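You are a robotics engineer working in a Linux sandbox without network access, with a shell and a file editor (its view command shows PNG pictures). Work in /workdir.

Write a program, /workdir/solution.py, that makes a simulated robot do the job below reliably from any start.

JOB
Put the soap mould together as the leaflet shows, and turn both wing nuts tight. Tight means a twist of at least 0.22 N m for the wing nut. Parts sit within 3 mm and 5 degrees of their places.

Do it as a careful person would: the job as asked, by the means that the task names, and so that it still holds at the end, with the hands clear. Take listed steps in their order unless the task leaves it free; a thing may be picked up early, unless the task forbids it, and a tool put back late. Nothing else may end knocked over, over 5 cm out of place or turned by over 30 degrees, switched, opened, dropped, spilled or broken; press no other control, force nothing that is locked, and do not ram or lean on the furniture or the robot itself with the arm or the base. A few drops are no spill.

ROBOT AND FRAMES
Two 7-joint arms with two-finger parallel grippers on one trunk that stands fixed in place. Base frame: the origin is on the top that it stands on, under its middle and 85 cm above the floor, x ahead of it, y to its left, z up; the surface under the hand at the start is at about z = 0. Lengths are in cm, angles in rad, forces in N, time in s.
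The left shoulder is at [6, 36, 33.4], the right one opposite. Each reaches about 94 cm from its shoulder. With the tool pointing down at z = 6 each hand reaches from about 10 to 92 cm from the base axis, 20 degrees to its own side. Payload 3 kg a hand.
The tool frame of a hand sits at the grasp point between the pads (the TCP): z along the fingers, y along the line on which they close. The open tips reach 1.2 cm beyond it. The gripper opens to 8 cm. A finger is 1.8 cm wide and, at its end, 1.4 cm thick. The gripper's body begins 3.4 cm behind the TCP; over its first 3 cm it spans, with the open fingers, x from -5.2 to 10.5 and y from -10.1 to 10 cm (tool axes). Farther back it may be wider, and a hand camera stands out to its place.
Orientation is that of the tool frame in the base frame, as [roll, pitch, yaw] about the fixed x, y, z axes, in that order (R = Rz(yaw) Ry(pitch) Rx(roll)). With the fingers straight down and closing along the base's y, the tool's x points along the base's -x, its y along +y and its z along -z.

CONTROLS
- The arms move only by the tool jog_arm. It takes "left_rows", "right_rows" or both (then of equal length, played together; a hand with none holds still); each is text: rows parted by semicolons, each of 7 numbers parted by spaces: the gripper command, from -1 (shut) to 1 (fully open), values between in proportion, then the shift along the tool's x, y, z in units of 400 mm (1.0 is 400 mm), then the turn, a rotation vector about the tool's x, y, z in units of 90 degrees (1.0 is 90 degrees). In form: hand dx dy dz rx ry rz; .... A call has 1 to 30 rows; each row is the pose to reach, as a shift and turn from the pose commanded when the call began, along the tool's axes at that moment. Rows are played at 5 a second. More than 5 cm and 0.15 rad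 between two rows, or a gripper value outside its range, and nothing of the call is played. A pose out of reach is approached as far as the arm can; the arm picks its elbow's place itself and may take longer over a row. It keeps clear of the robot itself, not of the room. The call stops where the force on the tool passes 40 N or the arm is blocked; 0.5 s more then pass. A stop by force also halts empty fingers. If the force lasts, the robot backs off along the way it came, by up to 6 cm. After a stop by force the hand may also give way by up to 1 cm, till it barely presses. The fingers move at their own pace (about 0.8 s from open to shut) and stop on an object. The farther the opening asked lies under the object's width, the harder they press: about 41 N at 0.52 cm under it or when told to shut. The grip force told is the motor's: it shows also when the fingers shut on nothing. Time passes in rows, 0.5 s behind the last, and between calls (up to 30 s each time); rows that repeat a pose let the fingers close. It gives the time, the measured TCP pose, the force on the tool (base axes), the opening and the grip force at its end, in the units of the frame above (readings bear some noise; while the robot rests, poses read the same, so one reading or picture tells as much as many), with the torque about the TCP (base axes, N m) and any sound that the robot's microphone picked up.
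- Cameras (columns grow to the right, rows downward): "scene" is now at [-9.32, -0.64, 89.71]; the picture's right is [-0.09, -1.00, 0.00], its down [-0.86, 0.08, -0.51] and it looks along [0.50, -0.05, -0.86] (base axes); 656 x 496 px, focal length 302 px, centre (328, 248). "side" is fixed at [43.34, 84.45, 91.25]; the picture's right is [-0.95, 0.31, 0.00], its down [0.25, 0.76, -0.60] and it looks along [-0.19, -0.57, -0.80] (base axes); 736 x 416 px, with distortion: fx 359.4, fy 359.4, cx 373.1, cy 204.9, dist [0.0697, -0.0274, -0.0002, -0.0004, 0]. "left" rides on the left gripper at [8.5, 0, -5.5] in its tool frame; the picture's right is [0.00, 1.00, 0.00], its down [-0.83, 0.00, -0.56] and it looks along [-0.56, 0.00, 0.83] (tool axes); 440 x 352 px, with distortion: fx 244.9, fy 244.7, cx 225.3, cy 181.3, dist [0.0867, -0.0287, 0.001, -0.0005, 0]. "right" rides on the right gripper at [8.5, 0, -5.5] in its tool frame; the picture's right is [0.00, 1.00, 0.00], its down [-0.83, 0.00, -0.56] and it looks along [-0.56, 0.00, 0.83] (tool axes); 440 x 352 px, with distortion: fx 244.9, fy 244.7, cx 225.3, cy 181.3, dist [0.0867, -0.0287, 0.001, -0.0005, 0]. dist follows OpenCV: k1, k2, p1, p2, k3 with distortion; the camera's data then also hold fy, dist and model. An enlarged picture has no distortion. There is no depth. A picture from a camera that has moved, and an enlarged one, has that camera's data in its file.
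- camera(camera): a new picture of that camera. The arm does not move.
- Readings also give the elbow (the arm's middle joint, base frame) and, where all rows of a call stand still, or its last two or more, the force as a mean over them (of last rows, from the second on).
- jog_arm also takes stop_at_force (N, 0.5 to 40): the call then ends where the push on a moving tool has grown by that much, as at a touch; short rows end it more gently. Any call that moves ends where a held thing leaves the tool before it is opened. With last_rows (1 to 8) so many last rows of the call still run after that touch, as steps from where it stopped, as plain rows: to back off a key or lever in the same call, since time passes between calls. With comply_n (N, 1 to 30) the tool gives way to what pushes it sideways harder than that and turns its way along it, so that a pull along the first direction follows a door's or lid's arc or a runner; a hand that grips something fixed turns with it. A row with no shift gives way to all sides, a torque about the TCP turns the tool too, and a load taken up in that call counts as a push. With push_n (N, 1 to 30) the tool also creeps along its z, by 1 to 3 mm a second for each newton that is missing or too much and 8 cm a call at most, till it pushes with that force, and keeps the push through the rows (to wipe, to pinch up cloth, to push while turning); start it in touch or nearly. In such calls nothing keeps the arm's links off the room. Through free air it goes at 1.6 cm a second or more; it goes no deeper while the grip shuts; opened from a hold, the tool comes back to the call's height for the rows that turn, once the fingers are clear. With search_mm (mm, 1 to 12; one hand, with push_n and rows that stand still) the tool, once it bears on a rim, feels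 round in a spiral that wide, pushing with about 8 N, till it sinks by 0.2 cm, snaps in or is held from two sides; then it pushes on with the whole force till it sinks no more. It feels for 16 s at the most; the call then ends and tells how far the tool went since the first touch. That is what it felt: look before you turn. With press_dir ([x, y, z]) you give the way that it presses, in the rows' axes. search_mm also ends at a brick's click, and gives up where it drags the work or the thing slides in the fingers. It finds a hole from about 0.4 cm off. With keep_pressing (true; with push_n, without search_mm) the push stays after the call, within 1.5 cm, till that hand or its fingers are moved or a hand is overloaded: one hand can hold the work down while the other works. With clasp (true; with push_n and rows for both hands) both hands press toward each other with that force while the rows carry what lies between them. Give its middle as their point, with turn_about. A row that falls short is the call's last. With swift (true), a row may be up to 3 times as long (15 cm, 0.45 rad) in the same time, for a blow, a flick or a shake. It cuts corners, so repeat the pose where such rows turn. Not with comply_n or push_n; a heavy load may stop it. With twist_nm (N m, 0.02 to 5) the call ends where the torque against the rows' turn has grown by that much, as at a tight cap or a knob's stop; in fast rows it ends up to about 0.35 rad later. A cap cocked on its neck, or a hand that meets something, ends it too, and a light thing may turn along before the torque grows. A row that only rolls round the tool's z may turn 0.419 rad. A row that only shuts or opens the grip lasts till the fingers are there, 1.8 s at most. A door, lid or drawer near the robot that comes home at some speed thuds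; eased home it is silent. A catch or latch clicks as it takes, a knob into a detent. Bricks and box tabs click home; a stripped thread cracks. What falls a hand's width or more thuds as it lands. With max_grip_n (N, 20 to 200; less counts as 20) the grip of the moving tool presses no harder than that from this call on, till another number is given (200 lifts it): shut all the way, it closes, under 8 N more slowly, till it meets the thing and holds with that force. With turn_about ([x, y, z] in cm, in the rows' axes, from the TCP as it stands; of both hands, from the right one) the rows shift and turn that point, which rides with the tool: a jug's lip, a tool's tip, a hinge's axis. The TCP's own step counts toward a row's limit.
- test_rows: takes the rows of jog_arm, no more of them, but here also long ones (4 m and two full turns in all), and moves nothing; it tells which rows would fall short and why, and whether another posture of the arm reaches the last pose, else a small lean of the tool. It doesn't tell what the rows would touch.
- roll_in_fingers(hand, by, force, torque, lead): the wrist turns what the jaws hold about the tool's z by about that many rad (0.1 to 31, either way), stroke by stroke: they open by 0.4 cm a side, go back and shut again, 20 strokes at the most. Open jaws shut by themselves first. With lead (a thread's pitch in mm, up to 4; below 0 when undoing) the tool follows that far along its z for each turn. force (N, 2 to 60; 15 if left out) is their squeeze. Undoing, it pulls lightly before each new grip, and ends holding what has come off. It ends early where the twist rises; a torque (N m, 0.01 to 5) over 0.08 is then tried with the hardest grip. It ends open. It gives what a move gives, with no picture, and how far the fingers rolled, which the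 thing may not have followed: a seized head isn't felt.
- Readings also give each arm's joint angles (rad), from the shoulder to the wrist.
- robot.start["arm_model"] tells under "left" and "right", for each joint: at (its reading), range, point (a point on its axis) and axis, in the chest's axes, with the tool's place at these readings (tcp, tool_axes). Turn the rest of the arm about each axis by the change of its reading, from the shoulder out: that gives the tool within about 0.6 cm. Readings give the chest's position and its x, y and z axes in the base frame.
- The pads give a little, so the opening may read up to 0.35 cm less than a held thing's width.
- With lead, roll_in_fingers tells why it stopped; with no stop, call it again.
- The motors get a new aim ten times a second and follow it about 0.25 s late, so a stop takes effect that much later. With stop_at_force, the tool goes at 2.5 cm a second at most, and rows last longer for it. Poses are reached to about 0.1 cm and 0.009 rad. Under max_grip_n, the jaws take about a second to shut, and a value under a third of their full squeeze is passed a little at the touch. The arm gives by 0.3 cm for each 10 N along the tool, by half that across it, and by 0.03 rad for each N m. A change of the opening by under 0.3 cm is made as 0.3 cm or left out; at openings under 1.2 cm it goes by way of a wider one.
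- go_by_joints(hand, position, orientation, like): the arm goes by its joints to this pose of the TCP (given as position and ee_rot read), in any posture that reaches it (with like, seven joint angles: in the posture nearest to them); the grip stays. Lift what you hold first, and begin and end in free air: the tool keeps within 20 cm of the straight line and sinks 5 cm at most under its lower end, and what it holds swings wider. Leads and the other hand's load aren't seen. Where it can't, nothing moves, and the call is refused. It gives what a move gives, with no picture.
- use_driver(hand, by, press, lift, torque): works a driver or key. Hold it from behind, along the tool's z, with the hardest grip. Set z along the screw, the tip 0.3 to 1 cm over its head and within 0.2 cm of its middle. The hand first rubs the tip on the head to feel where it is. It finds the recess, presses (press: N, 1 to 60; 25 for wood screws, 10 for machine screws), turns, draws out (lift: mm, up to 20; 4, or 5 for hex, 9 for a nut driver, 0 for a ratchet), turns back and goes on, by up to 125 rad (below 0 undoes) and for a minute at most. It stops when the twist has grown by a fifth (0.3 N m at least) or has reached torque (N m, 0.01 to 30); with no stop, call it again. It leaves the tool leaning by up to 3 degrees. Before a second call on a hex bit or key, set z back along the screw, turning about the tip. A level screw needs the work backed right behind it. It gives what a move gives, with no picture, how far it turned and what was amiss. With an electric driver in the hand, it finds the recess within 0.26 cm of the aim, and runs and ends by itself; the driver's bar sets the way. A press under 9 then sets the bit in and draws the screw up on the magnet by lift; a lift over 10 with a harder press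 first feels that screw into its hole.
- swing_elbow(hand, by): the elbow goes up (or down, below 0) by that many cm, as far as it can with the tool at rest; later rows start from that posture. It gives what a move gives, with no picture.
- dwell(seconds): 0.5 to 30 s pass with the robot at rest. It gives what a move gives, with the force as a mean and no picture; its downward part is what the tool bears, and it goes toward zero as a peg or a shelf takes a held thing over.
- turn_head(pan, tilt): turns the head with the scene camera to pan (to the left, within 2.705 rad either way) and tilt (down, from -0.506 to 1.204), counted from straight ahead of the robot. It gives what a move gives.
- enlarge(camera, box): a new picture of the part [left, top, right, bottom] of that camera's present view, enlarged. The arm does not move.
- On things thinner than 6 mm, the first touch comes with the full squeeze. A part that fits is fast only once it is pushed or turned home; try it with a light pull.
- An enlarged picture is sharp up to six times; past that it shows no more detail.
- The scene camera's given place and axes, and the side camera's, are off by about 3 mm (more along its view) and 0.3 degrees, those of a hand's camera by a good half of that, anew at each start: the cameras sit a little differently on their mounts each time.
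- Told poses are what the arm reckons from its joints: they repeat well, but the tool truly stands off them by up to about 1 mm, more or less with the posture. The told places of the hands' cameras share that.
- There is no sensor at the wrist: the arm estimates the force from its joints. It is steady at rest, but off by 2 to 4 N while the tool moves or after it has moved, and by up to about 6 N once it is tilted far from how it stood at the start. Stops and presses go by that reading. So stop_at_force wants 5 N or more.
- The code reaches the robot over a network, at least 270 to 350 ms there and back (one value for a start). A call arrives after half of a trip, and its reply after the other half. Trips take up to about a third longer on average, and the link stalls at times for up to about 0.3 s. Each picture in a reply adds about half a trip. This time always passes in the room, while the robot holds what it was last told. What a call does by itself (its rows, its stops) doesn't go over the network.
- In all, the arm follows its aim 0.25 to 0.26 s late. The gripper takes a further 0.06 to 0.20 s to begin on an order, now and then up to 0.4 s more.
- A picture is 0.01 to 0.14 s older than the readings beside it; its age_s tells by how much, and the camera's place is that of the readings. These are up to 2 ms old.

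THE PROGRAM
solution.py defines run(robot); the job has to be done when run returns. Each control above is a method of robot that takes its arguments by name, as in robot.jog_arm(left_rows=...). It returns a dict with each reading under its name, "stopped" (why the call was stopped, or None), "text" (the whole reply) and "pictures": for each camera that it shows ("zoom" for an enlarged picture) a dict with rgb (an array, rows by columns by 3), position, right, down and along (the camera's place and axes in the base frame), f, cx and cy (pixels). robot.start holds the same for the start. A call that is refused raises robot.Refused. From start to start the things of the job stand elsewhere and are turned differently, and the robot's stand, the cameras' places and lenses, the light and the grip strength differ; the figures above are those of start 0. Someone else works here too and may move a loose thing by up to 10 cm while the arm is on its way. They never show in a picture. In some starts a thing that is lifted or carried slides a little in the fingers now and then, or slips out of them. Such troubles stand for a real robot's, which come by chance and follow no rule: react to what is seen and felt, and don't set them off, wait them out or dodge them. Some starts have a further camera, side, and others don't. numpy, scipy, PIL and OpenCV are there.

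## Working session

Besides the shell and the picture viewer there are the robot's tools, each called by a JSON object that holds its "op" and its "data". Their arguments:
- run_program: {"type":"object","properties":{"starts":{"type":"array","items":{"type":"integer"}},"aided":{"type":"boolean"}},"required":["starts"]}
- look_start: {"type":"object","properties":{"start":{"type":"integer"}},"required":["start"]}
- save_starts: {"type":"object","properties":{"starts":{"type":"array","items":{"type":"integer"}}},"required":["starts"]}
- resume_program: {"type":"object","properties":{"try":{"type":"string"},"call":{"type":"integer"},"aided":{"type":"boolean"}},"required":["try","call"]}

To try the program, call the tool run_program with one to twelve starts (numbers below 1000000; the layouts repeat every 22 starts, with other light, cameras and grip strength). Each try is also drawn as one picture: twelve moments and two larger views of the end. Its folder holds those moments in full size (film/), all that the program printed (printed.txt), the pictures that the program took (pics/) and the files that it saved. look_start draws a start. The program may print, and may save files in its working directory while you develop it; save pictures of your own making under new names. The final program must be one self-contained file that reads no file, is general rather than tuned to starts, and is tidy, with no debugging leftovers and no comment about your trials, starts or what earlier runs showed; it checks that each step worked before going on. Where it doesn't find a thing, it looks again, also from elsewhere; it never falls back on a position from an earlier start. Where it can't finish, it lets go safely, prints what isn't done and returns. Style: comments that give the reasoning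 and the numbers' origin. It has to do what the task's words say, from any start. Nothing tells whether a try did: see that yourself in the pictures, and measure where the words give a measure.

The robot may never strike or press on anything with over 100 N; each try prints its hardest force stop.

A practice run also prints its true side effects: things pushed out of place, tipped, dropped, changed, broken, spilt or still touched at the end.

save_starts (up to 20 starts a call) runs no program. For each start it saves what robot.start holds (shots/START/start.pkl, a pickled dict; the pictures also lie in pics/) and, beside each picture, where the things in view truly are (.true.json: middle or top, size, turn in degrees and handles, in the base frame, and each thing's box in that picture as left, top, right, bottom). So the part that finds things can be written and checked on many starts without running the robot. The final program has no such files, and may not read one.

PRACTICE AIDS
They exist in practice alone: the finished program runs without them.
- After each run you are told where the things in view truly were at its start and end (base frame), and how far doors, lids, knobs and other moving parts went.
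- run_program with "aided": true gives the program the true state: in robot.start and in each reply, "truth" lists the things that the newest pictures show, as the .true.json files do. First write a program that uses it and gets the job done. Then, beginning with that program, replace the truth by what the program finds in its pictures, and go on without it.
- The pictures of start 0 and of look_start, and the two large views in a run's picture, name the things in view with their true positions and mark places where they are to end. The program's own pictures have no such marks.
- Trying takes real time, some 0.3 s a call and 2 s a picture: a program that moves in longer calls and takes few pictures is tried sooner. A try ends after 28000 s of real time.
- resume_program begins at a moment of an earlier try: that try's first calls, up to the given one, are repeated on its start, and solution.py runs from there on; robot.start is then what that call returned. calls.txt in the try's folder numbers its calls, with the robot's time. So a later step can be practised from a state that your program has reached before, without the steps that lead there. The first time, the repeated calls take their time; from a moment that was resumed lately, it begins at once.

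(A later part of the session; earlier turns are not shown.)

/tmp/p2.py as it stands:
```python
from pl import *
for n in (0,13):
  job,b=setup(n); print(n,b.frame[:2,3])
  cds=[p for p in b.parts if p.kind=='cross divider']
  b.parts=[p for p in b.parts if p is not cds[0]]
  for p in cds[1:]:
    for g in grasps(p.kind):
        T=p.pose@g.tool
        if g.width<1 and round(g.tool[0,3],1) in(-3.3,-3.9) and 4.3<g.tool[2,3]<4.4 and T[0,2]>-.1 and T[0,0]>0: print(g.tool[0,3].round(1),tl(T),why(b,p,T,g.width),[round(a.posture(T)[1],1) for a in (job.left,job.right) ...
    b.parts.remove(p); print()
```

```bash
cd /workdir && cat dev/src/70_hands* dev/src/80_job*
```

```text
# ----------------------------------------------------------------------------
# Taking and placing
# ----------------------------------------------------------------------------

class Lost(Setback):
    """A part is not where it was thought to be."""

    def __init__(self, part, how):
        super().__init__(f"the {part.kind} {how}")
        self.part = part


def steer(arm, goal, **options):
    """Straight to a tool pose. Going on from the commanded pose takes out what the arm lags by."""
    return arm.line(goal @ inv(arm.pose) @ arm.aim, **options)


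def lower(arm, goal, force=8):
    """Down to a tool pose and 3 mm on, as the arm gives that much, unless something stops
    the tool. Returns how far over the pose it is then."""
    steer(arm, lifted(goal, -0.3), stride=0.4, stop_at_force=force)
    return arm.pose[2, 3] - goal[2, 3]


def check_grip(arm):
    """The jaws stay apart by the part's width, less the give of the pads, while they hold it."""
    part = arm.held
    part.pose = arm.pose @ arm.hold
    if not max(arm.grasp.width - 0.45, 0.15) < arm.width < arm.grasp.width + 0.3:
        arm.held = None
        raise Lost(part, "is not in the fingers")


def close_on(arm, part, grasp):
    """Shuts the fingers on a part. The pads bring it into their plane and leave it as it is otherwise."""
    off = step_of(inv(arm.pose) @ part.pose @ grasp.tool) * (1, 0, 1, 0, 1, 0)
    arm.grip(0)
    arm.held, arm.grasp, arm.hold = part, grasp, from_step(off) @ inv(grasp.tool)
    check_grip(arm)


def look_at_hold(arm, picture):
    """Measures how the part lies in the fingers.

    One view can hardly tell a shift along the part from one toward the camera, so a slide counts
    only where it explains the picture clearly better than a firm hold does.
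    """
    part = arm.held
    fits = [fit_pose(part.shape, arm.pose @ arm.hold, [picture], (slide, 0.05, slide, 0.003, swing, 0.01),
                     [], reach, arm.pose[:3, :3])
            for slide, swing, reach in ((0.04, 0.01, 0.15), (0.3, 0.08, 0.3), (0.6, 0.2, 0.8))]
    where, support = fits[np.argmax([support - 0.04 * k for k, (_, support) in enumerate(fits)])]
    if support < 0.35:
        raise Setback(f"the {part.kind} does not lie in the fingers as it should")
    arm.hold, part.pose = inv(arm.pose) @ where, where


def take(plan):
    """Takes the part and lifts it clear."""
    arm, part, grasp = plan.arm, plan.part, plan.grasp
    arm.other.park()
    arm.grip(opening_for(grasp.width))
    arm.hover(part.pose @ grasp.tool, 5)
    # It may have been moved since it was seen, but it still rests at the same height.
    picture = snap(arm, np.r_[carry(part.pose, part.shape.corners), around(part.middle, 3.5)])
    where, support = fit_pose(part.shape, part.pose, [picture], (0.2, 0.2, 0.02, 0.01, 0.01, 0.05),
                              arm.bench.hiders((part,)), 0.35)
    if support < 0.4:
        raise Lost(part, "is no longer where it was")
    part.pose = where
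    goal = where @ grasp.tool
    arm.line(lifted(goal, 2.5))
    if steer(arm, goal, stride=0.5, stop_at_force=8):
        if gap(goal, arm.pose)[0] > 0.3:
            raise Lost(part, "was not found by the fingers")
        arm.line(lifted(arm.aim, 0.1))  # off the floor, so that the fingers can slide
    close_on(arm, part, grasp)
    arm.line(arm.above(arm.aim, 2), stride=1.5)
    check_grip(arm)


def hand_over(give, receive):
    """One arm takes the part and holds it out; the other takes it from there."""
    giver, taker, part = give.arm, receive.arm, give.part
    take(give)
    giver.travel(give.target @ give.grasp.tool)
    check_grip(giver)
    look_at_hold(giver, snap(giver))
    taker.grip(opening_for(receive.grasp.width) + 1)
    taker.travel(part.pose @ receive.grasp.tool @ shift(z=-6))
    check_grip(giver)
    in_front = [(CUBE, each) for each in giver.pose @ hand_boxes(giver.width)]
    part.pose, support = fit_pose(part.shape, part.pose, [snap(taker)], (0.15,) * 3 + (0.02,) * 3, in_front, 0.4)
    if support < 0.35 or steer(taker, part.pose @ receive.grasp.tool, stride=0.5, stop_at_force=8):
        taker.line(taker.aim @ shift(z=-6))
        raise Setback(f"the {taker.side} hand does not get at the {part.kind}")
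    close_on(taker, part, receive.grasp)
    giver.held = None
    giver.grip(opening_for(give.grasp.width) + 1)
    giver.line(giver.aim @ shift(z=-6))
    giver.park()
    check_grip(taker)


def let_go(arm):
    """Opens the fingers and rises clear of the part."""
    part, arm.held = arm.held, None
    part.pose = arm.pose @ arm.hold
    arm.grip(opening_for(arm.grasp.width))
    arm.line(arm.above(arm.aim, 5), stride=2)


def bring(arm, target, height):
    """Carries the held part to some height over a pose, and measures its hold there."""
    arm.hover(target @ inv(arm.hold), height)
    check_grip(arm)
    look_at_hold(arm, snap(arm))


def set_down(arm, target):
    """Puts the held part on the table or the board."""
    part = arm.held
    bring(arm, target, 3)
    goal = target @ inv(arm.hold)
    arm.line(lifted(goal, 1))
    lower(arm, goal, 5)
    check_grip(arm)
    arm.line(lifted(arm.aim, 0.15))  # pressed on the floor, a leaning part would be flicked away
    let_go(arm)
    part.pose = settled(part, target)


# How far over its seat each kind first meets the mould.
ENTRY = {"side": BASE_TOP - GROOVE_FLOOR, "long divider": BASE_TOP - GROOVE_FLOOR, "end": MOULD_TOP - BASE_TOP,
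         "cross divider": MOULD_TOP - BASE_TOP, "clamp block": STUD_TOP - BASE_TOP, "wing nut": STUD_TOP - THREAD_TOP}


def see_mould(bench, picture):
    """The mould's frame as a picture has it, which takes out what the arm is off by just there."""
    boards = [part for part in bench.seated() if part.is_board]
    shape = assembly(tuple((part.kind, *step_of(part.seat).round(6)) for part in boards))
    return fit_pose(shape, bench.frame, [picture], (0.1, 0.1, 0.05, 0.002, 0.002, 0.005), bench.hiders(boards)[1:], 0.25)[0]


def put_in(arm, target):
    """Puts the held part into its seat, steering by pictures that show both it and the base."""
    part, bench = arm.held, arm.bench
    seat, entry = inv(bench.frame) @ target, ENTRY[part.kind]
    bring(arm, target, entry + 2)
    for _ in range(3):
        arm.line(lifted(target, entry + 1.5) @ inv(arm.hold))
        for height in (0.8, 0.3):
            picture = snap(arm)
            check_grip(arm)
            look_at_hold(arm, picture)
            goal = see_mould(bench, picture) @ seat @ inv(arm.hold)
            steer(arm, lifted(goal, entry + height))
        short, before = lower(arm, goal), np.inf
        # The fits have only 0.6 mm of play: where the part bears on a rim, it feels round for its way.
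        while 0.25 < short < before - 0.15:
            arm.play([arm.aim] * 2, push_n=10, search_mm=3, press_dir=(-arm.aim[2, :3]).tolist())
            short, before = arm.pose[2, 3] - goal[2, 3], short
        check_grip(arm)
        if short < 0.35:
            let_go(arm)
            return check_seat(arm, part, target)
        arm.line(lifted(arm.aim, entry + 1 - short), stride=1)
    raise Setback(f"the {part.kind} stops {10 * short:.0f} mm over its seat")


def in_place(part, target):
    """Whether a part is as near its place as the job asks: 3 mm and 5 degrees."""
    return (np.linalg.norm(part.middle - carry(target, part.shape.middle)) < 0.3
            and gap(part.pose, target)[1] < (20 if part.kind == "wing nut" else 4.5) * DEG)


def check_seat(arm, part, target):
    """Looks whether the part, let go, stands in its seat."""
    bench = arm.bench
    picture = snap(arm, np.r_[carry(target, part.shape.corners), around(part.middle, 6)])
    part.pose = target
    frame = see_mould(bench, picture)
    where, support = fit_pose(part.shape, frame @ inv(bench.frame) @ target, [picture],
                              (0.1, 0.1, 0.1, 0.05, 0.05, 0.05), bench.hiders((part,)), 0.25)
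    part.pose = bench.frame @ inv(frame) @ where
    if support < 0.35 or not in_place(part, target):
        raise Lost(part, "does not stand in its seat")
    part.pose, part.seat = target, inv(bench.frame) @ target


# ----------------------------------------------------------------------------
# Tightening
# ----------------------------------------------------------------------------

# The fingers work as a spanner: 2.2 cm apart and across the wings, they meet them after 43 degrees.
# Squeezed between the pads instead, the wings' tips would cam out before the nut is tight.
SPANNER, CLEAR_OF_WINGS, PLAY = 2.2, 5.4, 43 * DEG
TWIST = 0.6  # N m: the 0.22 asked for, and the 0.3 by which the arm's reading may be off


def spin(arm, angle, stride=0.4, **options):
    """Turns the hand about its fingers, clockwise from above. Returns how far it got, and why it stopped."""
    start, count, roll = arm.aim, int(np.ceil(abs(angle) / stride)), arm.roll
    stopped = arm.play([start @ turn(Z, angle * k / count) for k in (*range(1, count + 1), count)], **options)
    if stopped:
        arm.aim = start @ turn(Z, arm.roll - roll)
    return arm.roll - roll, stopped


def tighten(arms, nut):
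    """Runs a nut down its stud by half turns, and pulls it tight."""
    bench = arms[0].bench

    def across(where):
        """The hand over the stud, its pads level with the wings all the way down."""
        return from_above((*where[:2, 3], bench.frame[2, 3] + BLOCK_TOP + 2.1), yaw_of(where))

    # Each stroke ends at the same roll of the wrist, so that the strokes lie mid-way between its stops.
    end = (np.pi + PLAY) / 2
    options = [(arm.approach(tool), arm, tool) for arm in arms for tool in (across(nut.pose), across(nut.pose) @ turn(Z, np.pi))]
    cost, arm, tool = min(((cost + (arm is not arms[0]), arm, tool) for (_, cost), arm, tool in options), key=lambda each: each[0])
    arm.other.park()
    arm.grip(CLEAR_OF_WINGS)
    arm.hover(tool, 3)
    stud = see_stud(arm, nut, (THREAD_TOP + BLOCK_TOP) / 2)
    wings = (yaw_of(tool) - yaw_of(across(nut.pose)) + np.pi / 2) % np.pi - np.pi / 2
    spin(arm, (arm.roll + wings + end) % np.pi - end - arm.roll)
    if steer(arm, pose(across(stud)[:3, 3], arm.pose[:3, :3]), stride=0.5, stop_at_force=8):
        raise Setback("the fingers do not get down beside the wing nut")
    # 6 mm of thread at a pitch of 1 mm are 12 half turns.
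    for _ in range(16):
        arm.grip(SPANNER)
        if spin(arm, end - arm.roll, twist_nm=TWIST)[1]:
            # Ease off, and feel slowly that it is the nut that holds against the hand.
            spin(arm, -0.5)
            if spin(arm, 0.9, stride=0.05, twist_nm=TWIST)[1]:
                break
        wings = arm.roll - PLAY
        spin(arm, -PLAY)
        arm.grip(CLEAR_OF_WINGS)
        spin(arm, (wings + end + 0.2) % np.pi - end - 0.2 - arm.roll)
    else:
        raise Setback("the wing nut does not get tight")
    spin(arm, -PLAY)
    nut.pose = pose(nut.pose[:3, 3]) @ turn(Z, yaw_of(arm.pose))
    arm.grip(CLEAR_OF_WINGS)
    arm.line(lifted(arm.aim, 3))
    see_stud(arm, nut, BLOCK_TOP)
    if nut.pose[2, 3] - bench.frame[2, 3] > BLOCK_TOP + 0.3:
        raise Setback("the wing nut is stuck above its block")
    nut.tight = True


def see_stud(arm, nut, height):
    """Measures how high a nut is on its stud and how its wings stand. Returns the stud's foot."""
    picture = snap(arm, around(nut.middle, 8))
    stud = see_mould(arm.bench, picture) @ shift(*nut.seat[:2, 3])
    guess = stud @ shift(z=height) @ turn(Z, yaw_of(nut.pose))
    where, support = fit_pose(nut.shape, guess, [picture], (0.03, 0.03, 0.3, 0.01, 0.01, 0.2), arm.bench.hiders((nut,)), 0.4)
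    if support < 0.35:
        raise Lost(nut, "is not to be seen on its stud")
    nut.pose = where
    return stud
# ----------------------------------------------------------------------------
# The job
# ----------------------------------------------------------------------------

QUARTER = turn(Z, 90 * DEG)
# The leaflet's steps: each part's kind and its seat in the frame of the mould. A nut goes as
# far as the start of its thread; a block's lip points at the middle.
LEAFLET = ([("side", shift(x, 0, GROOVE_FLOOR) @ QUARTER) for x in (SIDE_X, -SIDE_X)]
           + [("long divider", shift(0, 0, GROOVE_FLOOR) @ QUARTER)]
           + [("end", shift(0, y, BASE_TOP)) for y in (END_Y, -END_Y)]
           + [("cross divider", shift(0, y, BASE_TOP)) for y in (0, CELL_Y, -CELL_Y)]
           + [("clamp block", shift(0, way * STUD_Y, BASE_TOP) @ turn(Z, -way * 90 * DEG)) for way in (1, -1)]
           + [("wing nut", shift(0, y, THREAD_TOP)) for y in (STUD_Y, -STUD_Y)])
KIT = collections.Counter(kind for kind, _ in LEAFLET)
# Places for the camera that between them look behind everything on the bench.
OUTLOOKS = [(31, -3, 50), (28, -20, 42), (30, 16, 42), (42, -6, 42)]


class Job:
    def __init__(self, robot):
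        readings, self.bench = dict(robot.start), Bench()
        self.left, self.right = (Arm(robot, side, readings, self.bench) for side in ("left", "right"))
        self.left.other, self.right.other = self.right, self.left

    @property
    def arms(self):
        """Both arms, the one that is over the bench first."""
        return sorted((self.left, self.right), key=lambda arm: abs(arm.pose[1, 3]))

    def loose(self, kind):
        return [part for part in self.bench.parts if part.kind == kind and part.seat is None]

    def missing(self, kind):
        return KIT[kind] - sum(part.kind == kind for part in self.bench.parts)

    # Finding things

    def survey(self):
        """Finds the base, measures both cameras on it and finds the parts."""
        bench = self.bench
        for arm in self.arms:
            arm.line(shift(-8, 0, max(4, 38 - arm.aim[2, 3])) @ arm.aim)
        for eye in OUTLOOKS:
            overlook(self.left, eye)
            picture = mosaic(self.left)
            frame, support = find_base(picture)
            if support > 0.45:
                break
        else:
            raise Setback("the base is nowhere to be seen")
        bench.frame = frame
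        bench.parts = [Part(kind, frame @ slot) for kind, slot in SLOTS]
        calibrate(self.left, [picture])
        picture.wood = self.left.wood
        for part, (_, slot) in zip(bench.parts, SLOTS):
            part.pose = bench.frame @ slot
        bench.parts = [part for part in bench.parts if verify(
            part.kind, part.pose, [picture], bench.hiders((part,)), (0.3, 0.05, 0.02, 0.02, 0.005, 0.005), 0.3)[1] > 0.45]
        self.search(picture)
        calibrate(self.right)

    def search(self, picture):
        """Looks closely at whatever in a wide picture may be a missing part."""
        bench = self.bench
        guesses = {kind: [Part(kind, where) for where, score in sightings(kind, picture, bench) if score > 0.35]
                   for kind in KIT if self.missing(kind)}
        likely = {kind: parts[:self.missing(kind)] for kind, parts in guesses.items()}
        bench.parts += sum(likely.values(), [])  # to keep the hand off them meanwhile
        for kind, parts in guesses.items():
            for part in parts[:len(likely[kind]) + 2]:
                if part in bench.parts:
                    bench.parts.remove(part)
                if self.missing(kind):
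                    self.confirm(part)

    def confirm(self, part):
        """Adds a part to the known ones if close pictures show it near its pose."""
        pictures = close_ups([arm for arm in self.arms if arm.wood is not None], part.middle, part.shape.size / 2)
        part.pose, support = recognise(part.kind, pictures, part.middle, self.bench)
        if support > 0.48:
            self.bench.parts.append(part)

    def find(self, kind):
        """Looks from one place after another until no part of a kind is missing."""
        for eye in OUTLOOKS:
            if self.missing(kind):
                overlook(self.left, eye)
                self.search(mosaic(self.left))
        if not self.loose(kind):
            raise Setback(f"no {kind} is to be seen")

    # Putting together

    def fit_next(self, kind, seat):
        """One move toward a step of the leaflet."""
        self.find(kind)
        parts, arms = self.loose(kind), self.arms
        for part, (_, target) in itertools.product(parts, seat_poses(self.bench, kind, seat)):
            if in_place(part, target):
                part.pose, part.seat = target, inv(self.bench.frame) @ target
                return
        if plan := cheapest(plan_fit(arms, part, seat) for part in parts):
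            take(plan)
            return put_in(plan.arm, plan.target)
        if parts[0].is_board:
            for part in parts:
                if plans := plan_handover(arms, part, seat):
                    hand_over(*plans)
                    return put_in(plans[1].arm, plans[1].target)
        else:
            for stops in (1, 2):
                if plan := cheapest(plan_detour(arms, part, seat, stops) for part in parts):
                    take(plan)
                    return set_down(plan.arm, plan.target)
        raise Setback(f"there is no way to take the {kind}")

    def recover(self, setback):
        """Gets both hands empty and into free air, and looks for what has gone astray."""
        print(f"Setback: {setback}")
        lost = [setback.part] if isinstance(setback, Lost) else []
        for arm in self.arms:
            if arm.errand is not None and not lost:
                arm.mishaps.append(arm.errand)
            if arm.held:
                try:
                    check_grip(arm)
                    raise setback
                except Lost as loss:
                    lost.append(loss.part)
            if arm.width < opening_for(0) or arm.opening == 0:
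                arm.grip(opening_for(arm.width))
            if arm.pose[2, 3] < 15:
                arm.line(arm.above(arm.aim, 4))
        for part in lost:
            self.bench.parts.remove(part)
            part.pose[2, 3] -= max(0, part.middle[2] - 5)
            self.confirm(Part(part.kind, part.pose))

    def fitted(self, seat):
        """The part that is in a seat, if one is."""
        return next((part for part in self.bench.seated() if gap(part.seat, seat)[0] < 1), None)

    def assemble(self):
        for kind, seat in LEAFLET:
            for _ in range(9):
                try:
                    part = self.fitted(seat)
                    if part is None:
                        self.fit_next(kind, seat)
                    elif kind == "wing nut" and not part.tight:
                        tighten(self.arms, part)
                    else:
                        break
                except Setback as setback:
                    self.recover(setback)
            else:
                raise Setback(f"the {kind} is not in")


def run(robot):
    job = Job(robot)
    try:
        job.survey()
        job.assemble()
        for arm in job.arms:
            arm.park()
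        print("The mould is together and both wing nuts are tight.")
    except Setback as setback:
        print(f"Not done: {setback}")
```

```bash
cd /workdir && cat dev/mk.py dev/hooks.py dev/trace.py dev/ed.py
```

```text
"""mk.py [run_folder call]: builds solution.py with the trace (and a state to resume from)"""
import sys,glob,pickle,base64
src=''.join(open(f).read() for f in sorted(glob.glob('/workdir/dev/src/*.py')))
open('/workdir/dev/lib.py','w').write(src)
tr=open('/workdir/dev/trace.py').read().replace('#HOOKS',open('/workdir/dev/hooks.py').read())
if len(sys.argv)>2:
    st=pickle.load(open(f'/workdir/runs/{sys.argv[1]}/tape.pkl','rb'))['states']; n=int(sys.argv[2])
    tr=tr.replace('RESUME = None',f'RESUME = ({n}, {base64.b64encode(st[n])!r})')
if len(sys.argv)>3: tr=tr.replace('_run = run',open(sys.argv[3]).read()+'\n_run = run')
open('/workdir/solution.py','w').write(src+tr)
_Q = [0]
def _quiet(name):
    f = globals()[name]
    def g(*a, **k):
        _Q[0] += 1
        try: return f(*a, **k)
        finally: _Q[0] -= 1
    globals()[name] = g
_quiet('recognise'); _quiet('verify'); _quiet('sightings')
for _n in ('recognise', 'sightings', 'verify', 'fit_pose'): _record(_n)
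_wrap('recognise', lambda kind, pics, point, b: f"{kind} {point}", lambda r, *a: f"{r[1]:.2f} {_p(r[0])}")
_wrap('sightings', lambda kind, *a, **k: kind, lambda r, *a, **k: [(w[:3, 3].round(1).tolist(), round(float(s), 2)) for w, s in r[:5]])
_wrap('take', _plan)
for _n in ('put_in', 'set_down'): _wrap(_n, lambda arm, t: _p(t))
_wrap('hand_over', lambda a, b: _plan(a) + ' => ' + _plan(b))
_wrap('check_seat', lambda *a: '', lambda r, arm, part, t: 'ok')
_wrap('tighten', lambda arms, nut: _mark(_JOB[0], nut))
_wrap('spin', None, lambda r, arm, angle, *a, **k: f"{angle/DEG:.0f}: {r[0]/DEG:.0f} roll {arm.roll/DEG:.0f}" if k else '#')
_wrap('calibrate', lambda arm, *a: arm.side, lambda r, arm, *a: f"{arm.bench.frame[:3,3]} {yaw_of(arm.bench.frame)/DEG:.2f} {step_of(arm.mount)*[1,1,1,57,57,57]}")
_wrap('lower', None, lambda r, *a, **k: f"{r:.2f}")
_wrap('look_at_hold', None, lambda r, arm, *a, **k: f"{step_of(arm.grasp.tool @ arm.hold)*[1,1,1,57,57,57]}")
_wrap('fit_pose', None, lambda r, shape, guess, *a, **k: f"{([n for n in SHAPES if SHAPES[n] is shape]+['MOULD'])[0]} {r[1]:.2f} {_p(r[0])} moved {step_of(inv(guess)@r[0])*[1,1,1,57,57,57]}" if not _Q[0] else '#')
_wrap('fit_next', _mark, None, Job)
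_wrap('recover', lambda j, s: f"SETBACK {s}", None, Job)
_log0 = log
def log(*a):
    if not any((isinstance(x, str) and x == '#') for x in a): _log0(*a)
_wrap('route', None, lambda r, *a, **k: '#' if r else 'NONE', Arm)


# ---------------- dev only ----------------
import pickle as _pk, time as _tm, traceback as _tb, base64 as _b64
np.set_printoptions(suppress=True, precision=2, linewidth=200)
_LOG = []; _TAPE = []; _STATES = {}; _N = [0]; _D = [0]; _TRUTH = [None]; _T = [0]; _JOB = [None]
RESUME = None
def log(*a):
    _LOG.append(f"{_N[0]:4d} {_T[0]:6.1f} " + "  " * _D[0] + " ".join(str(x) for x in a))
class _Rec:
    def __init__(s, r): s._r = r; s.start = r.start; s.Refused = r.Refused
    def __getattr__(s, name):
        def call(**k):
            try: rep = getattr(s._r, name)(**k)
            except s.Refused as e:
                log('REFUSED', name, e); _TAPE.append((name, k, str(e))); raise
            _N[0] += 1; _T[0] = rep.get('t', _T[0])
            if rep.get('truth'): _TRUTH[0] = rep['truth']
            c = dict(rep)
            if c.get('pictures'): c['pictures'] = {n: dict(p, rgb=cv2.imencode('.png', np.ascontiguousarray(p['rgb']))[1]) for n, p in c['pictures'].items()}
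            _TAPE.append((name, k, c))
            if name not in ('enlarge', 'camera', 'test_rows'):
                side = k.get('hand') or ('left' if 'left_rows' in k else 'right')
                o = {a: (np.round(b, 2).tolist() if not isinstance(b, str) else b) for a, b in k.items() if a not in ('left_rows', 'right_rows', 'hand', 'position', 'orientation', 'like')}
                extra = [l for l in rep['text'].split('\n') if any(w in l.lower() for w in ('sound', 'microphone', 'felt', 'sank', 'search'))]
                log('.', name[:3], side[0], np.array(rep[side + '_position']), 'F', np.array(rep[side + '_wrist_force']), 'M', np.array(rep[side + '_torque']), 'w', rep[side + '_gripper_width'], o or '', (rep['stopped'] or '')[:90].replace('the force on the tool changed by as much as was asked','TOUCH'), extra or '')
            return rep
        return call
def _p(T):
    J = _JOB[0]
    if J is not None and J.bench.frame is not None: T = inv(J.bench.frame) @ T
    return f"{T[:3,3]} r{Rotation.from_matrix(T[:3,:3]).as_euler('xyz',degrees=True).round(1)}"
def _wrap(name, before=None, after=None, owner=None):
    f = getattr(owner, name) if owner else globals()[name]
    def g(*a, **k):
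        if before: log(name, before(*a, **k))
        _D[0] += bool(before); t0 = _tm.process_time()
        try: r = f(*a, **k)
        finally: _D[0] -= bool(before)
        if after: log(name, '->', after(r, *a, **k), f'{_tm.process_time()-t0:.1f}s')
        return r
    setattr(owner, name, g) if owner else globals().__setitem__(name, g)
def _tl(T): return round(np.arctan2(T[2, 0], -T[2, 2]) / DEG)
def _plan(p, *a, **k):
    if p is None: return 'NONE'
    return f"{p.arm.side} {p.part.kind} c{p.cost:.1f} at{p.grasp.tool[:3,3]} w{p.grasp.width:.2f} tilt {_tl(p.part.pose@p.grasp.tool)}->{_tl(p.target@p.grasp.tool)} from {_p(p.part.pose)} to {_p(p.target)}"
def _state(job):
    return _pk.dumps(dict(frame=job.bench.frame, parts=[{k: v for k, v in p.__dict__.items() if k != 'shape'} for p in job.bench.parts],
        arms={a.side: dict(mount=a.mount, wood=a.wood, aim=a.aim, opening=a.opening, trail=a.trail[-6:]) for a in job.arms}))
def _restore(job, s):
    s = _pk.loads(s); job.bench.frame = s['frame']; job.bench.parts = []
    for d in s['parts']:
        p = Part(d['kind'], d['pose']); p.__dict__.update(d); job.bench.parts.append(p)
    for a in job.arms: a.__dict__.update(s['arms'][a.side])
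def _mark(job, *a):
    if not any(arm.held for arm in job.arms): _STATES[_N[0]] = _state(job)
    return 'STATE ' + ' '.join(x if isinstance(x, str) else getattr(x, 'kind', None) or str(x[:3, 3]) for x in a)
_FITS = []; _PICS = {}; _KEEP = []; _SEATS = {}
def _conv(x):
    if isinstance(x, Picture):
        if id(x) not in _PICS: _KEEP.append(x); _PICS[id(x)] = cv2.imencode('.png', x.rgb.round().astype(np.uint8))[1]
        return dict(PIC=id(x), v={k: (v if k != 'fingers' else [f for _, f in v]) for k, v in x.__dict__.items() if k != 'rgb'})
    if isinstance(x, Shape):
        return dict(SHAPE=([n for n in SHAPES if SHAPES[n] is x] + [n for n, v in globals().items() if v is x] + [_SEATS.get(id(x))])[0])
    if isinstance(x, Bench): return dict(BENCH=(x.frame, x.stand, [{k: v for k, v in p.__dict__.items() if k != 'shape'} for p in x.parts]))
    if isinstance(x, (list, tuple)): return [_conv(y) for y in x]
    return x
def _record(name):
    f = globals()[name]
    def g(*a, **k):
        c = _conv(a) if not _Q[0] else None
        r = f(*a, **k)
        if c is not None: _FITS.append((_N[0], name, c, {n: _conv(v) for n, v in k.items()}, _conv(r), _TRUTH[0]))
        return r
    globals()[name] = g
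_assembly = assembly
def assembly(seats):
    s = _assembly(seats); _SEATS[id(s)] = seats; return s
#HOOKS
_run = run
def run(robot):
    _TAPE.append(('start', {}, robot.start))
    init = Job.__init__
    def _init(job, r):
        init(job, r); _JOB[0] = job
        if RESUME:
            _N[0] = RESUME[0]; _restore(job, _b64.b64decode(RESUME[1])); job.survey = lambda: None
    Job.__init__ = _init
    try: _run(_Rec(robot))
    except Exception: log(_tb.format_exc()); print(_tb.format_exc()[-600:])
    finally:
        open('log.txt', 'w').write('\n'.join(_LOG) + '\n')
        _pk.dump(dict(tape=_TAPE, states=_STATES, fits=_FITS, pics=_PICS, resume=RESUME), open('tape.pkl', 'wb'))
        print('calls', _N[0], 't', _T[0], 'cpu', round(_tm.process_time()))
import glob
def sub(f,a,b):
    f=glob.glob(f'/workdir/dev/src/{f}*')[0]; s=open(f).read(); assert s.count(a)==1,(f,s.count(a),a); open(f,'w').write(s.replace(a,b))
def cut(f,a,b,new):
    """replace from the start of a up to the start of b (None: end of file)"""
    f=glob.glob(f'/workdir/dev/src/{f}*')[0]; s=open(f).read(); assert s.count(a)==1,(f,s.count(a),a); i=s.index(a); j=len(s) if b is None else s.index(b,i); open(f,'w').write(s[:i]+new+s[j:])
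```

```bash
cd /workdir && cat dev/tp.py dev/show.py dev/pl.py dev/p1.py dev/p2.py; ls runs/027_start10 runs/027_start10/pics | head -40
```

```text
from ds import *
def tape(run):
    d=pickle.load(open(glob.glob(f'/workdir/runs/{run}*/tape.pkl')[0],'rb'))
    for name,k,r in d['tape'][1:]:
        if isinstance(r,dict):
            for p in (r.get('pictures') or {}).values(): p['rgb']=cv2.imdecode(p['rgb'],1)
    return d
class Refused(Exception): pass
class End(BaseException): pass
class Replay:
    Refused=Refused
    def __init__(s,d): s.t=d['tape']; s.start=s.t[0][2]; s.i=0
    def __getattr__(s,name):
        def call(**k):
            s.i+=1
            if s.i>=len(s.t) or s.t[s.i][0]!=name: raise End(f'{s.i} {name} {k}')
            r=s.t[s.i][2]
            if isinstance(r,str): raise Refused(r)
            return r
        return call
def job_at(run,call):
    """a Job with the state saved at that call and the readings of then"""
    d=tape(run); job=Job(Replay(d)); s=pickle.loads(d['states'][call]); n=d['resume'][0] if d['resume'] else 0
    for i,(name,k,r) in enumerate(d['tape'][1:]):
        if n>=call: break
        if isinstance(r,dict):
            n+=1; job.left.robot.i=i+1
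            if name not in('enlarge','camera','test_rows'): job.left.readings.update(r)
    job.bench.frame=s['frame']
    for q in s['parts']:
        p=Part(q['kind'],q['pose']); p.__dict__.update(q); job.bench.parts.append(p)
    for a in job.arms: a.__dict__.update(s['arms'][a.side])
    return job
import os,lib
def fits(run):
    """[(call,name,args,kwargs,result,truth)] with today's classes"""
    d=pickle.load(open(glob.glob(f'/workdir/runs/{run}*/tape.pkl')[0],'rb')); cache={}
    def back(x):
        if isinstance(x,dict):
            if 'PIC' in x:
                p=Picture.__new__(Picture); p.__dict__.update(x['v']); p.fingers=[(CUBE,f) for f in p.fingers]
                if x['PIC'] not in cache: cache[x['PIC']]=cv2.imdecode(d['pics'][x['PIC']],1).astype(np.float32)
                p.rgb=cache[x['PIC']]; return p
            if 'SHAPE' in x: n=x['SHAPE']; return assembly(n) if isinstance(n,tuple) else SHAPES.get(n) or getattr(lib,n)
            if 'BENCH' in x:
                b=Bench(); b.frame,b.stand,ps=x['BENCH']
                for q in ps: p=Part(q['kind'],q['pose']); p.__dict__.update(q); b.parts.append(p)
                return b
        return [back(y) for y in x] if isinstance(x,list) else x
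    class F:
        def __init__(s,f): s.n,s.name,s.f,s.truth=f[0],f[1],f,f[5]
        a=property(lambda s: back(s.f[2])); k=property(lambda s:{n:back(v) for n,v in s.f[3].items()}); r=property(lambda s: back(s.f[4]))
    return [F(f) for f in d['fits']]
def overlay(p,items,k=1.5):
    k=k if p.size[0]<500 else k/2
    im=cv2.resize(bgr(p),None,fx=k,fy=k,interpolation=cv2.INTER_CUBIC)
    for j,(shape,where,h) in enumerate(items):
        pts,ac=p.edges_of(shape,where,h); s=edge_support(shape,where,p,h)
        for (u,v),g in zip((p.project(carry(where,pts))+.5)*k-.5,s):
            cv2.circle(im,(int(round(u*16)),int(round(v*16))),14,[(0,255,0),(255,255,0)][j%2] if g>.2 else (0,0,255),-1,cv2.LINE_AA,4)
    return im
from tp import *
calls=list(map(int,sys.argv[2:])); ims={}
for f in fits(sys.argv[1]):
    if f.n in calls:
        a,r=f.a,f.r
        if f.name=='fit_pose': ps,items=a[2],[(a[0],r[0],a[4] if len(a)>4 else f.k.get('hiders',()))]
        elif f.name=='verify': ps,items=a[2],[(SHAPES[a[0]],r[0],a[3])]
        elif f.name=='recognise': ps,items=a[1],[(SHAPES[a[0]],r[0],a[3].hiders())]
        else: ps,items=[a[1]],[(SHAPES[a[0]],w,()) for w,s in r[:3]]
        for i,p in enumerate(ps): ims.setdefault((f.n,i),(p,[]))[1].extend(items)
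K=float(os.environ.get('K',1.5))
grid([overlay(p,items,K) for p,items in ims.values()],int(os.environ.get('N',2)))
from ds import *
import mock0,os
def setup(n):
    f=f'/workdir/dev/cache_{n}.pkl'
    if not os.path.exists(f):
        d=cal(n); job=Job(mock0.Mock(n)); b=job.bench; b.frame=d['frame']; b.parts=bench_of(d).parts
        groups={}
        for t,s,p in d['pics']:
            if t[0]=='part': groups.setdefault((t[1],tuple(t[2])),[]).append(p)
        for (kind,m),ps in groups.items():
            w,q=recognise(kind,ps,np.array(m),b); w[2,3]+=(b.floor(carry(w,SHAPES[kind].corners))-carry(w,SHAPES[kind].corners)[:,2]).max(); b.parts.append(Part(kind,w))
        for k,t in d['parts']:
            if k=='clamp block' and not any(np.linalg.norm(p.middle-t['centre'])<1.5 for p in b.parts): b.parts.append(Part(k,guess_of(k,t)))
        pickle.dump((b.frame,[(p.kind,p.pose) for p in b.parts]),open(f,'wb'))
    job=Job(mock0.Mock(n)); job.bench.frame,ps=pickle.load(open(f,'rb')); job.bench.parts=[Part(*p) for p in ps]
    return job,job.bench
tl=lambda T: round(np.arctan2(T[2,0],-T[2,2])/DEG)
def why(b,part,T,w):
    ob=b.boxes((part,)); out=[]
    c=np.min([[clearance(ob[:,None],h[None]) for h in lifted(T,z)@hand_boxes(opening_for(w))] for z in(0,1.5,3,5)],0)
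    for nm,cc,o in(('f',c[:6],0),('b',c[6:],6)):
        i,j=np.unravel_index(cc.argmin(),cc.shape); out.append(f"{nm}{i+o}:{cc.min():.2f}@{(ob[j][:3,3]-b.frame[:3,3]).round().astype(int).tolist()}")
    return ' '.join(out)
def show(p):
    if p is None: return 'NONE'
    t=p.part.pose@p.grasp.tool; u=p.target@p.grasp.tool
    return f"{p.arm.side[0]} c{p.cost:.1f} s{p.grasp.tool[0,3]:.1f} w{p.grasp.width} tilt {tl(t)}->{tl(u)} up{p.target[2,2]:.2f} at {p.target[:2,3].round()}"
def advance(job,upto):
    """seat the first `upto` steps without planning"""
    b=job.bench
    for kind,seat in LEAFLET[:upto]:
        p=max(job.loose(kind),key=lambda p:p.middle[1]); p.pose,p.seat=b.frame@seat,seat
def diag(job,part,targets,n=30):
    b=job.bench; ways=ways_to_hold(b,part,part.pose); print(' ways',len(ways)); out=[]
    for c,g in sorted(ways,key=lambda w:w[0])[:n]:
        T=part.pose@g.tool
        rs=[(len(a.chain.postures(T)),round(float(a.posture(lifted(T,6),None,T)[1]),1)) for a in (job.left,job.right)]
        s=f"  c{c:.1f} at{g.tool[:3,3]} w{g.width} tilt{tl(T)} yaw{yaw_of(T)/DEG:.0f} LR{rs}"
        for e,t in targets[:4]:
            U=t@g.tool; cr=crowding(b.boxes((part,)),[U],[g.width])[0]
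            s+=' | '+(why(b,part,U,g.width) if cr==np.inf else f"{U[:2,3].round()} "+str([(len(a.chain.postures(U)),round(float(a.posture(lifted(U,8),None,U)[1]),1)) for a in (job.left,job.right)]))
        print(s)
from pl import *
def step(job,kind,seat):
    b=job.bench; parts=job.loose(kind)
    p=cheapest(plan_fit(job.arms,q,seat) for q in parts)
    if p: return 'fit',p
    if SHAPES[kind].size>10:
        for q in parts:
            h=plan_handover(job.arms,q,seat)
            if h: print('     give',show(h[0])); return 'hand',h[1]
    else:
        for stops in(1,2):
            p=cheapest(plan_detour(job.arms,q,seat,stops) for q in parts)
            if p: return f'via{stops}',p
    return 'NONE',None
if __name__=='__main__':
  for n in map(int,sys.argv[1:]):
    job,b=setup(n)
    print('==',n)
    for kind,seat in LEAFLET:
      for _ in range(4):
        if not job.loose(kind): break
        t0=time.time(); how,p=step(job,kind,seat)
        if how!='fit' or p.cost>6 or kind=='wing nut': print('  ',kind,how,show(p),round(time.time()-t0,1),flush=True)
        if p is None: break
        p.part.pose=p.target if how[:3]!='via' else settled(p.part,p.target)
        if how[:3]!='via': p.part.seat=seat; break
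from pl import *
def stuck(job,p,n=4):
    b=job.bench; print(' ',p.kind,p.middle,(p.middle-b.frame[:3,3])[:2],'X',p.pose[:3,0],'Z',p.pose[:3,2]); ways=ways_to_hold(b,p,p.pose)
    ok=[(c,g,[round(float(a.approach(p.pose@g.tool)[1]),1) for a in(job.left,job.right)]) for c,g in ways]
    print('   ways',len(ways),'reach',[(g.width,tl(p.pose@g.tool),round(c,1),r) for c,g,r in ok if min(r)<99][:12],'unreach',sorted({(g.width,tl(p.pose@g.tool)) for c,g,r in ok if min(r)>99}))
    for w in {g.width for g in grasps(p.kind)}:
        gs=[g for g in grasps(p.kind) if g.width==w and slant(g.tool,p.pose)<1.5]
        if not gs: continue
        H=np.array([p.pose@g.tool@hand_boxes(opening_for(w)) for g in gs]); ob=b.boxes((p,))
        f=clearance(H[:,:6],ob)-.04; bd=clearance(H[:,6:],ob)-.3
        for k in np.argsort(-np.minimum(f,bd))[:2]: print('    ',w,tl(p.pose@gs[k].tool),gs[k].tool[:3,3],why(b,p,p.pose@gs[k].tool,w))
if __name__=='__main__':
  for n,k in((1,10),(5,10),(9,10),(12,10),(15,10),(16,10),(3,9),(7,9),(6,9),(18,4)):
    job,b=setup(n); advance(job,k); print('==',n)
    for p in job.loose(LEAFLET[k][0]):
        stuck(job,p)
runs/027_start10:
calls.txt
film
film.png
log.txt
pics
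printed.txt
solution.py
tape.pkl

runs/027_start10/pics:
000_left.json
000_left.png
000_right.json
000_right.png
000_scene.json
000_scene.png
000_side.json
000_side.png
006_zoom.json
006_zoom.png
007_zoom.json
007_zoom.png
008_zoom.json
008_zoom.png
009_zoom.json
009_zoom.png
012_zoom.json
012_zoom.png
014_zoom.json
014_zoom.png
017_zoom.json
017_zoom.png
020_zoom.json
020_zoom.png
022_zoom.json
022_zoom.png
025_zoom.json
025_zoom.png
027_zoom.json
```

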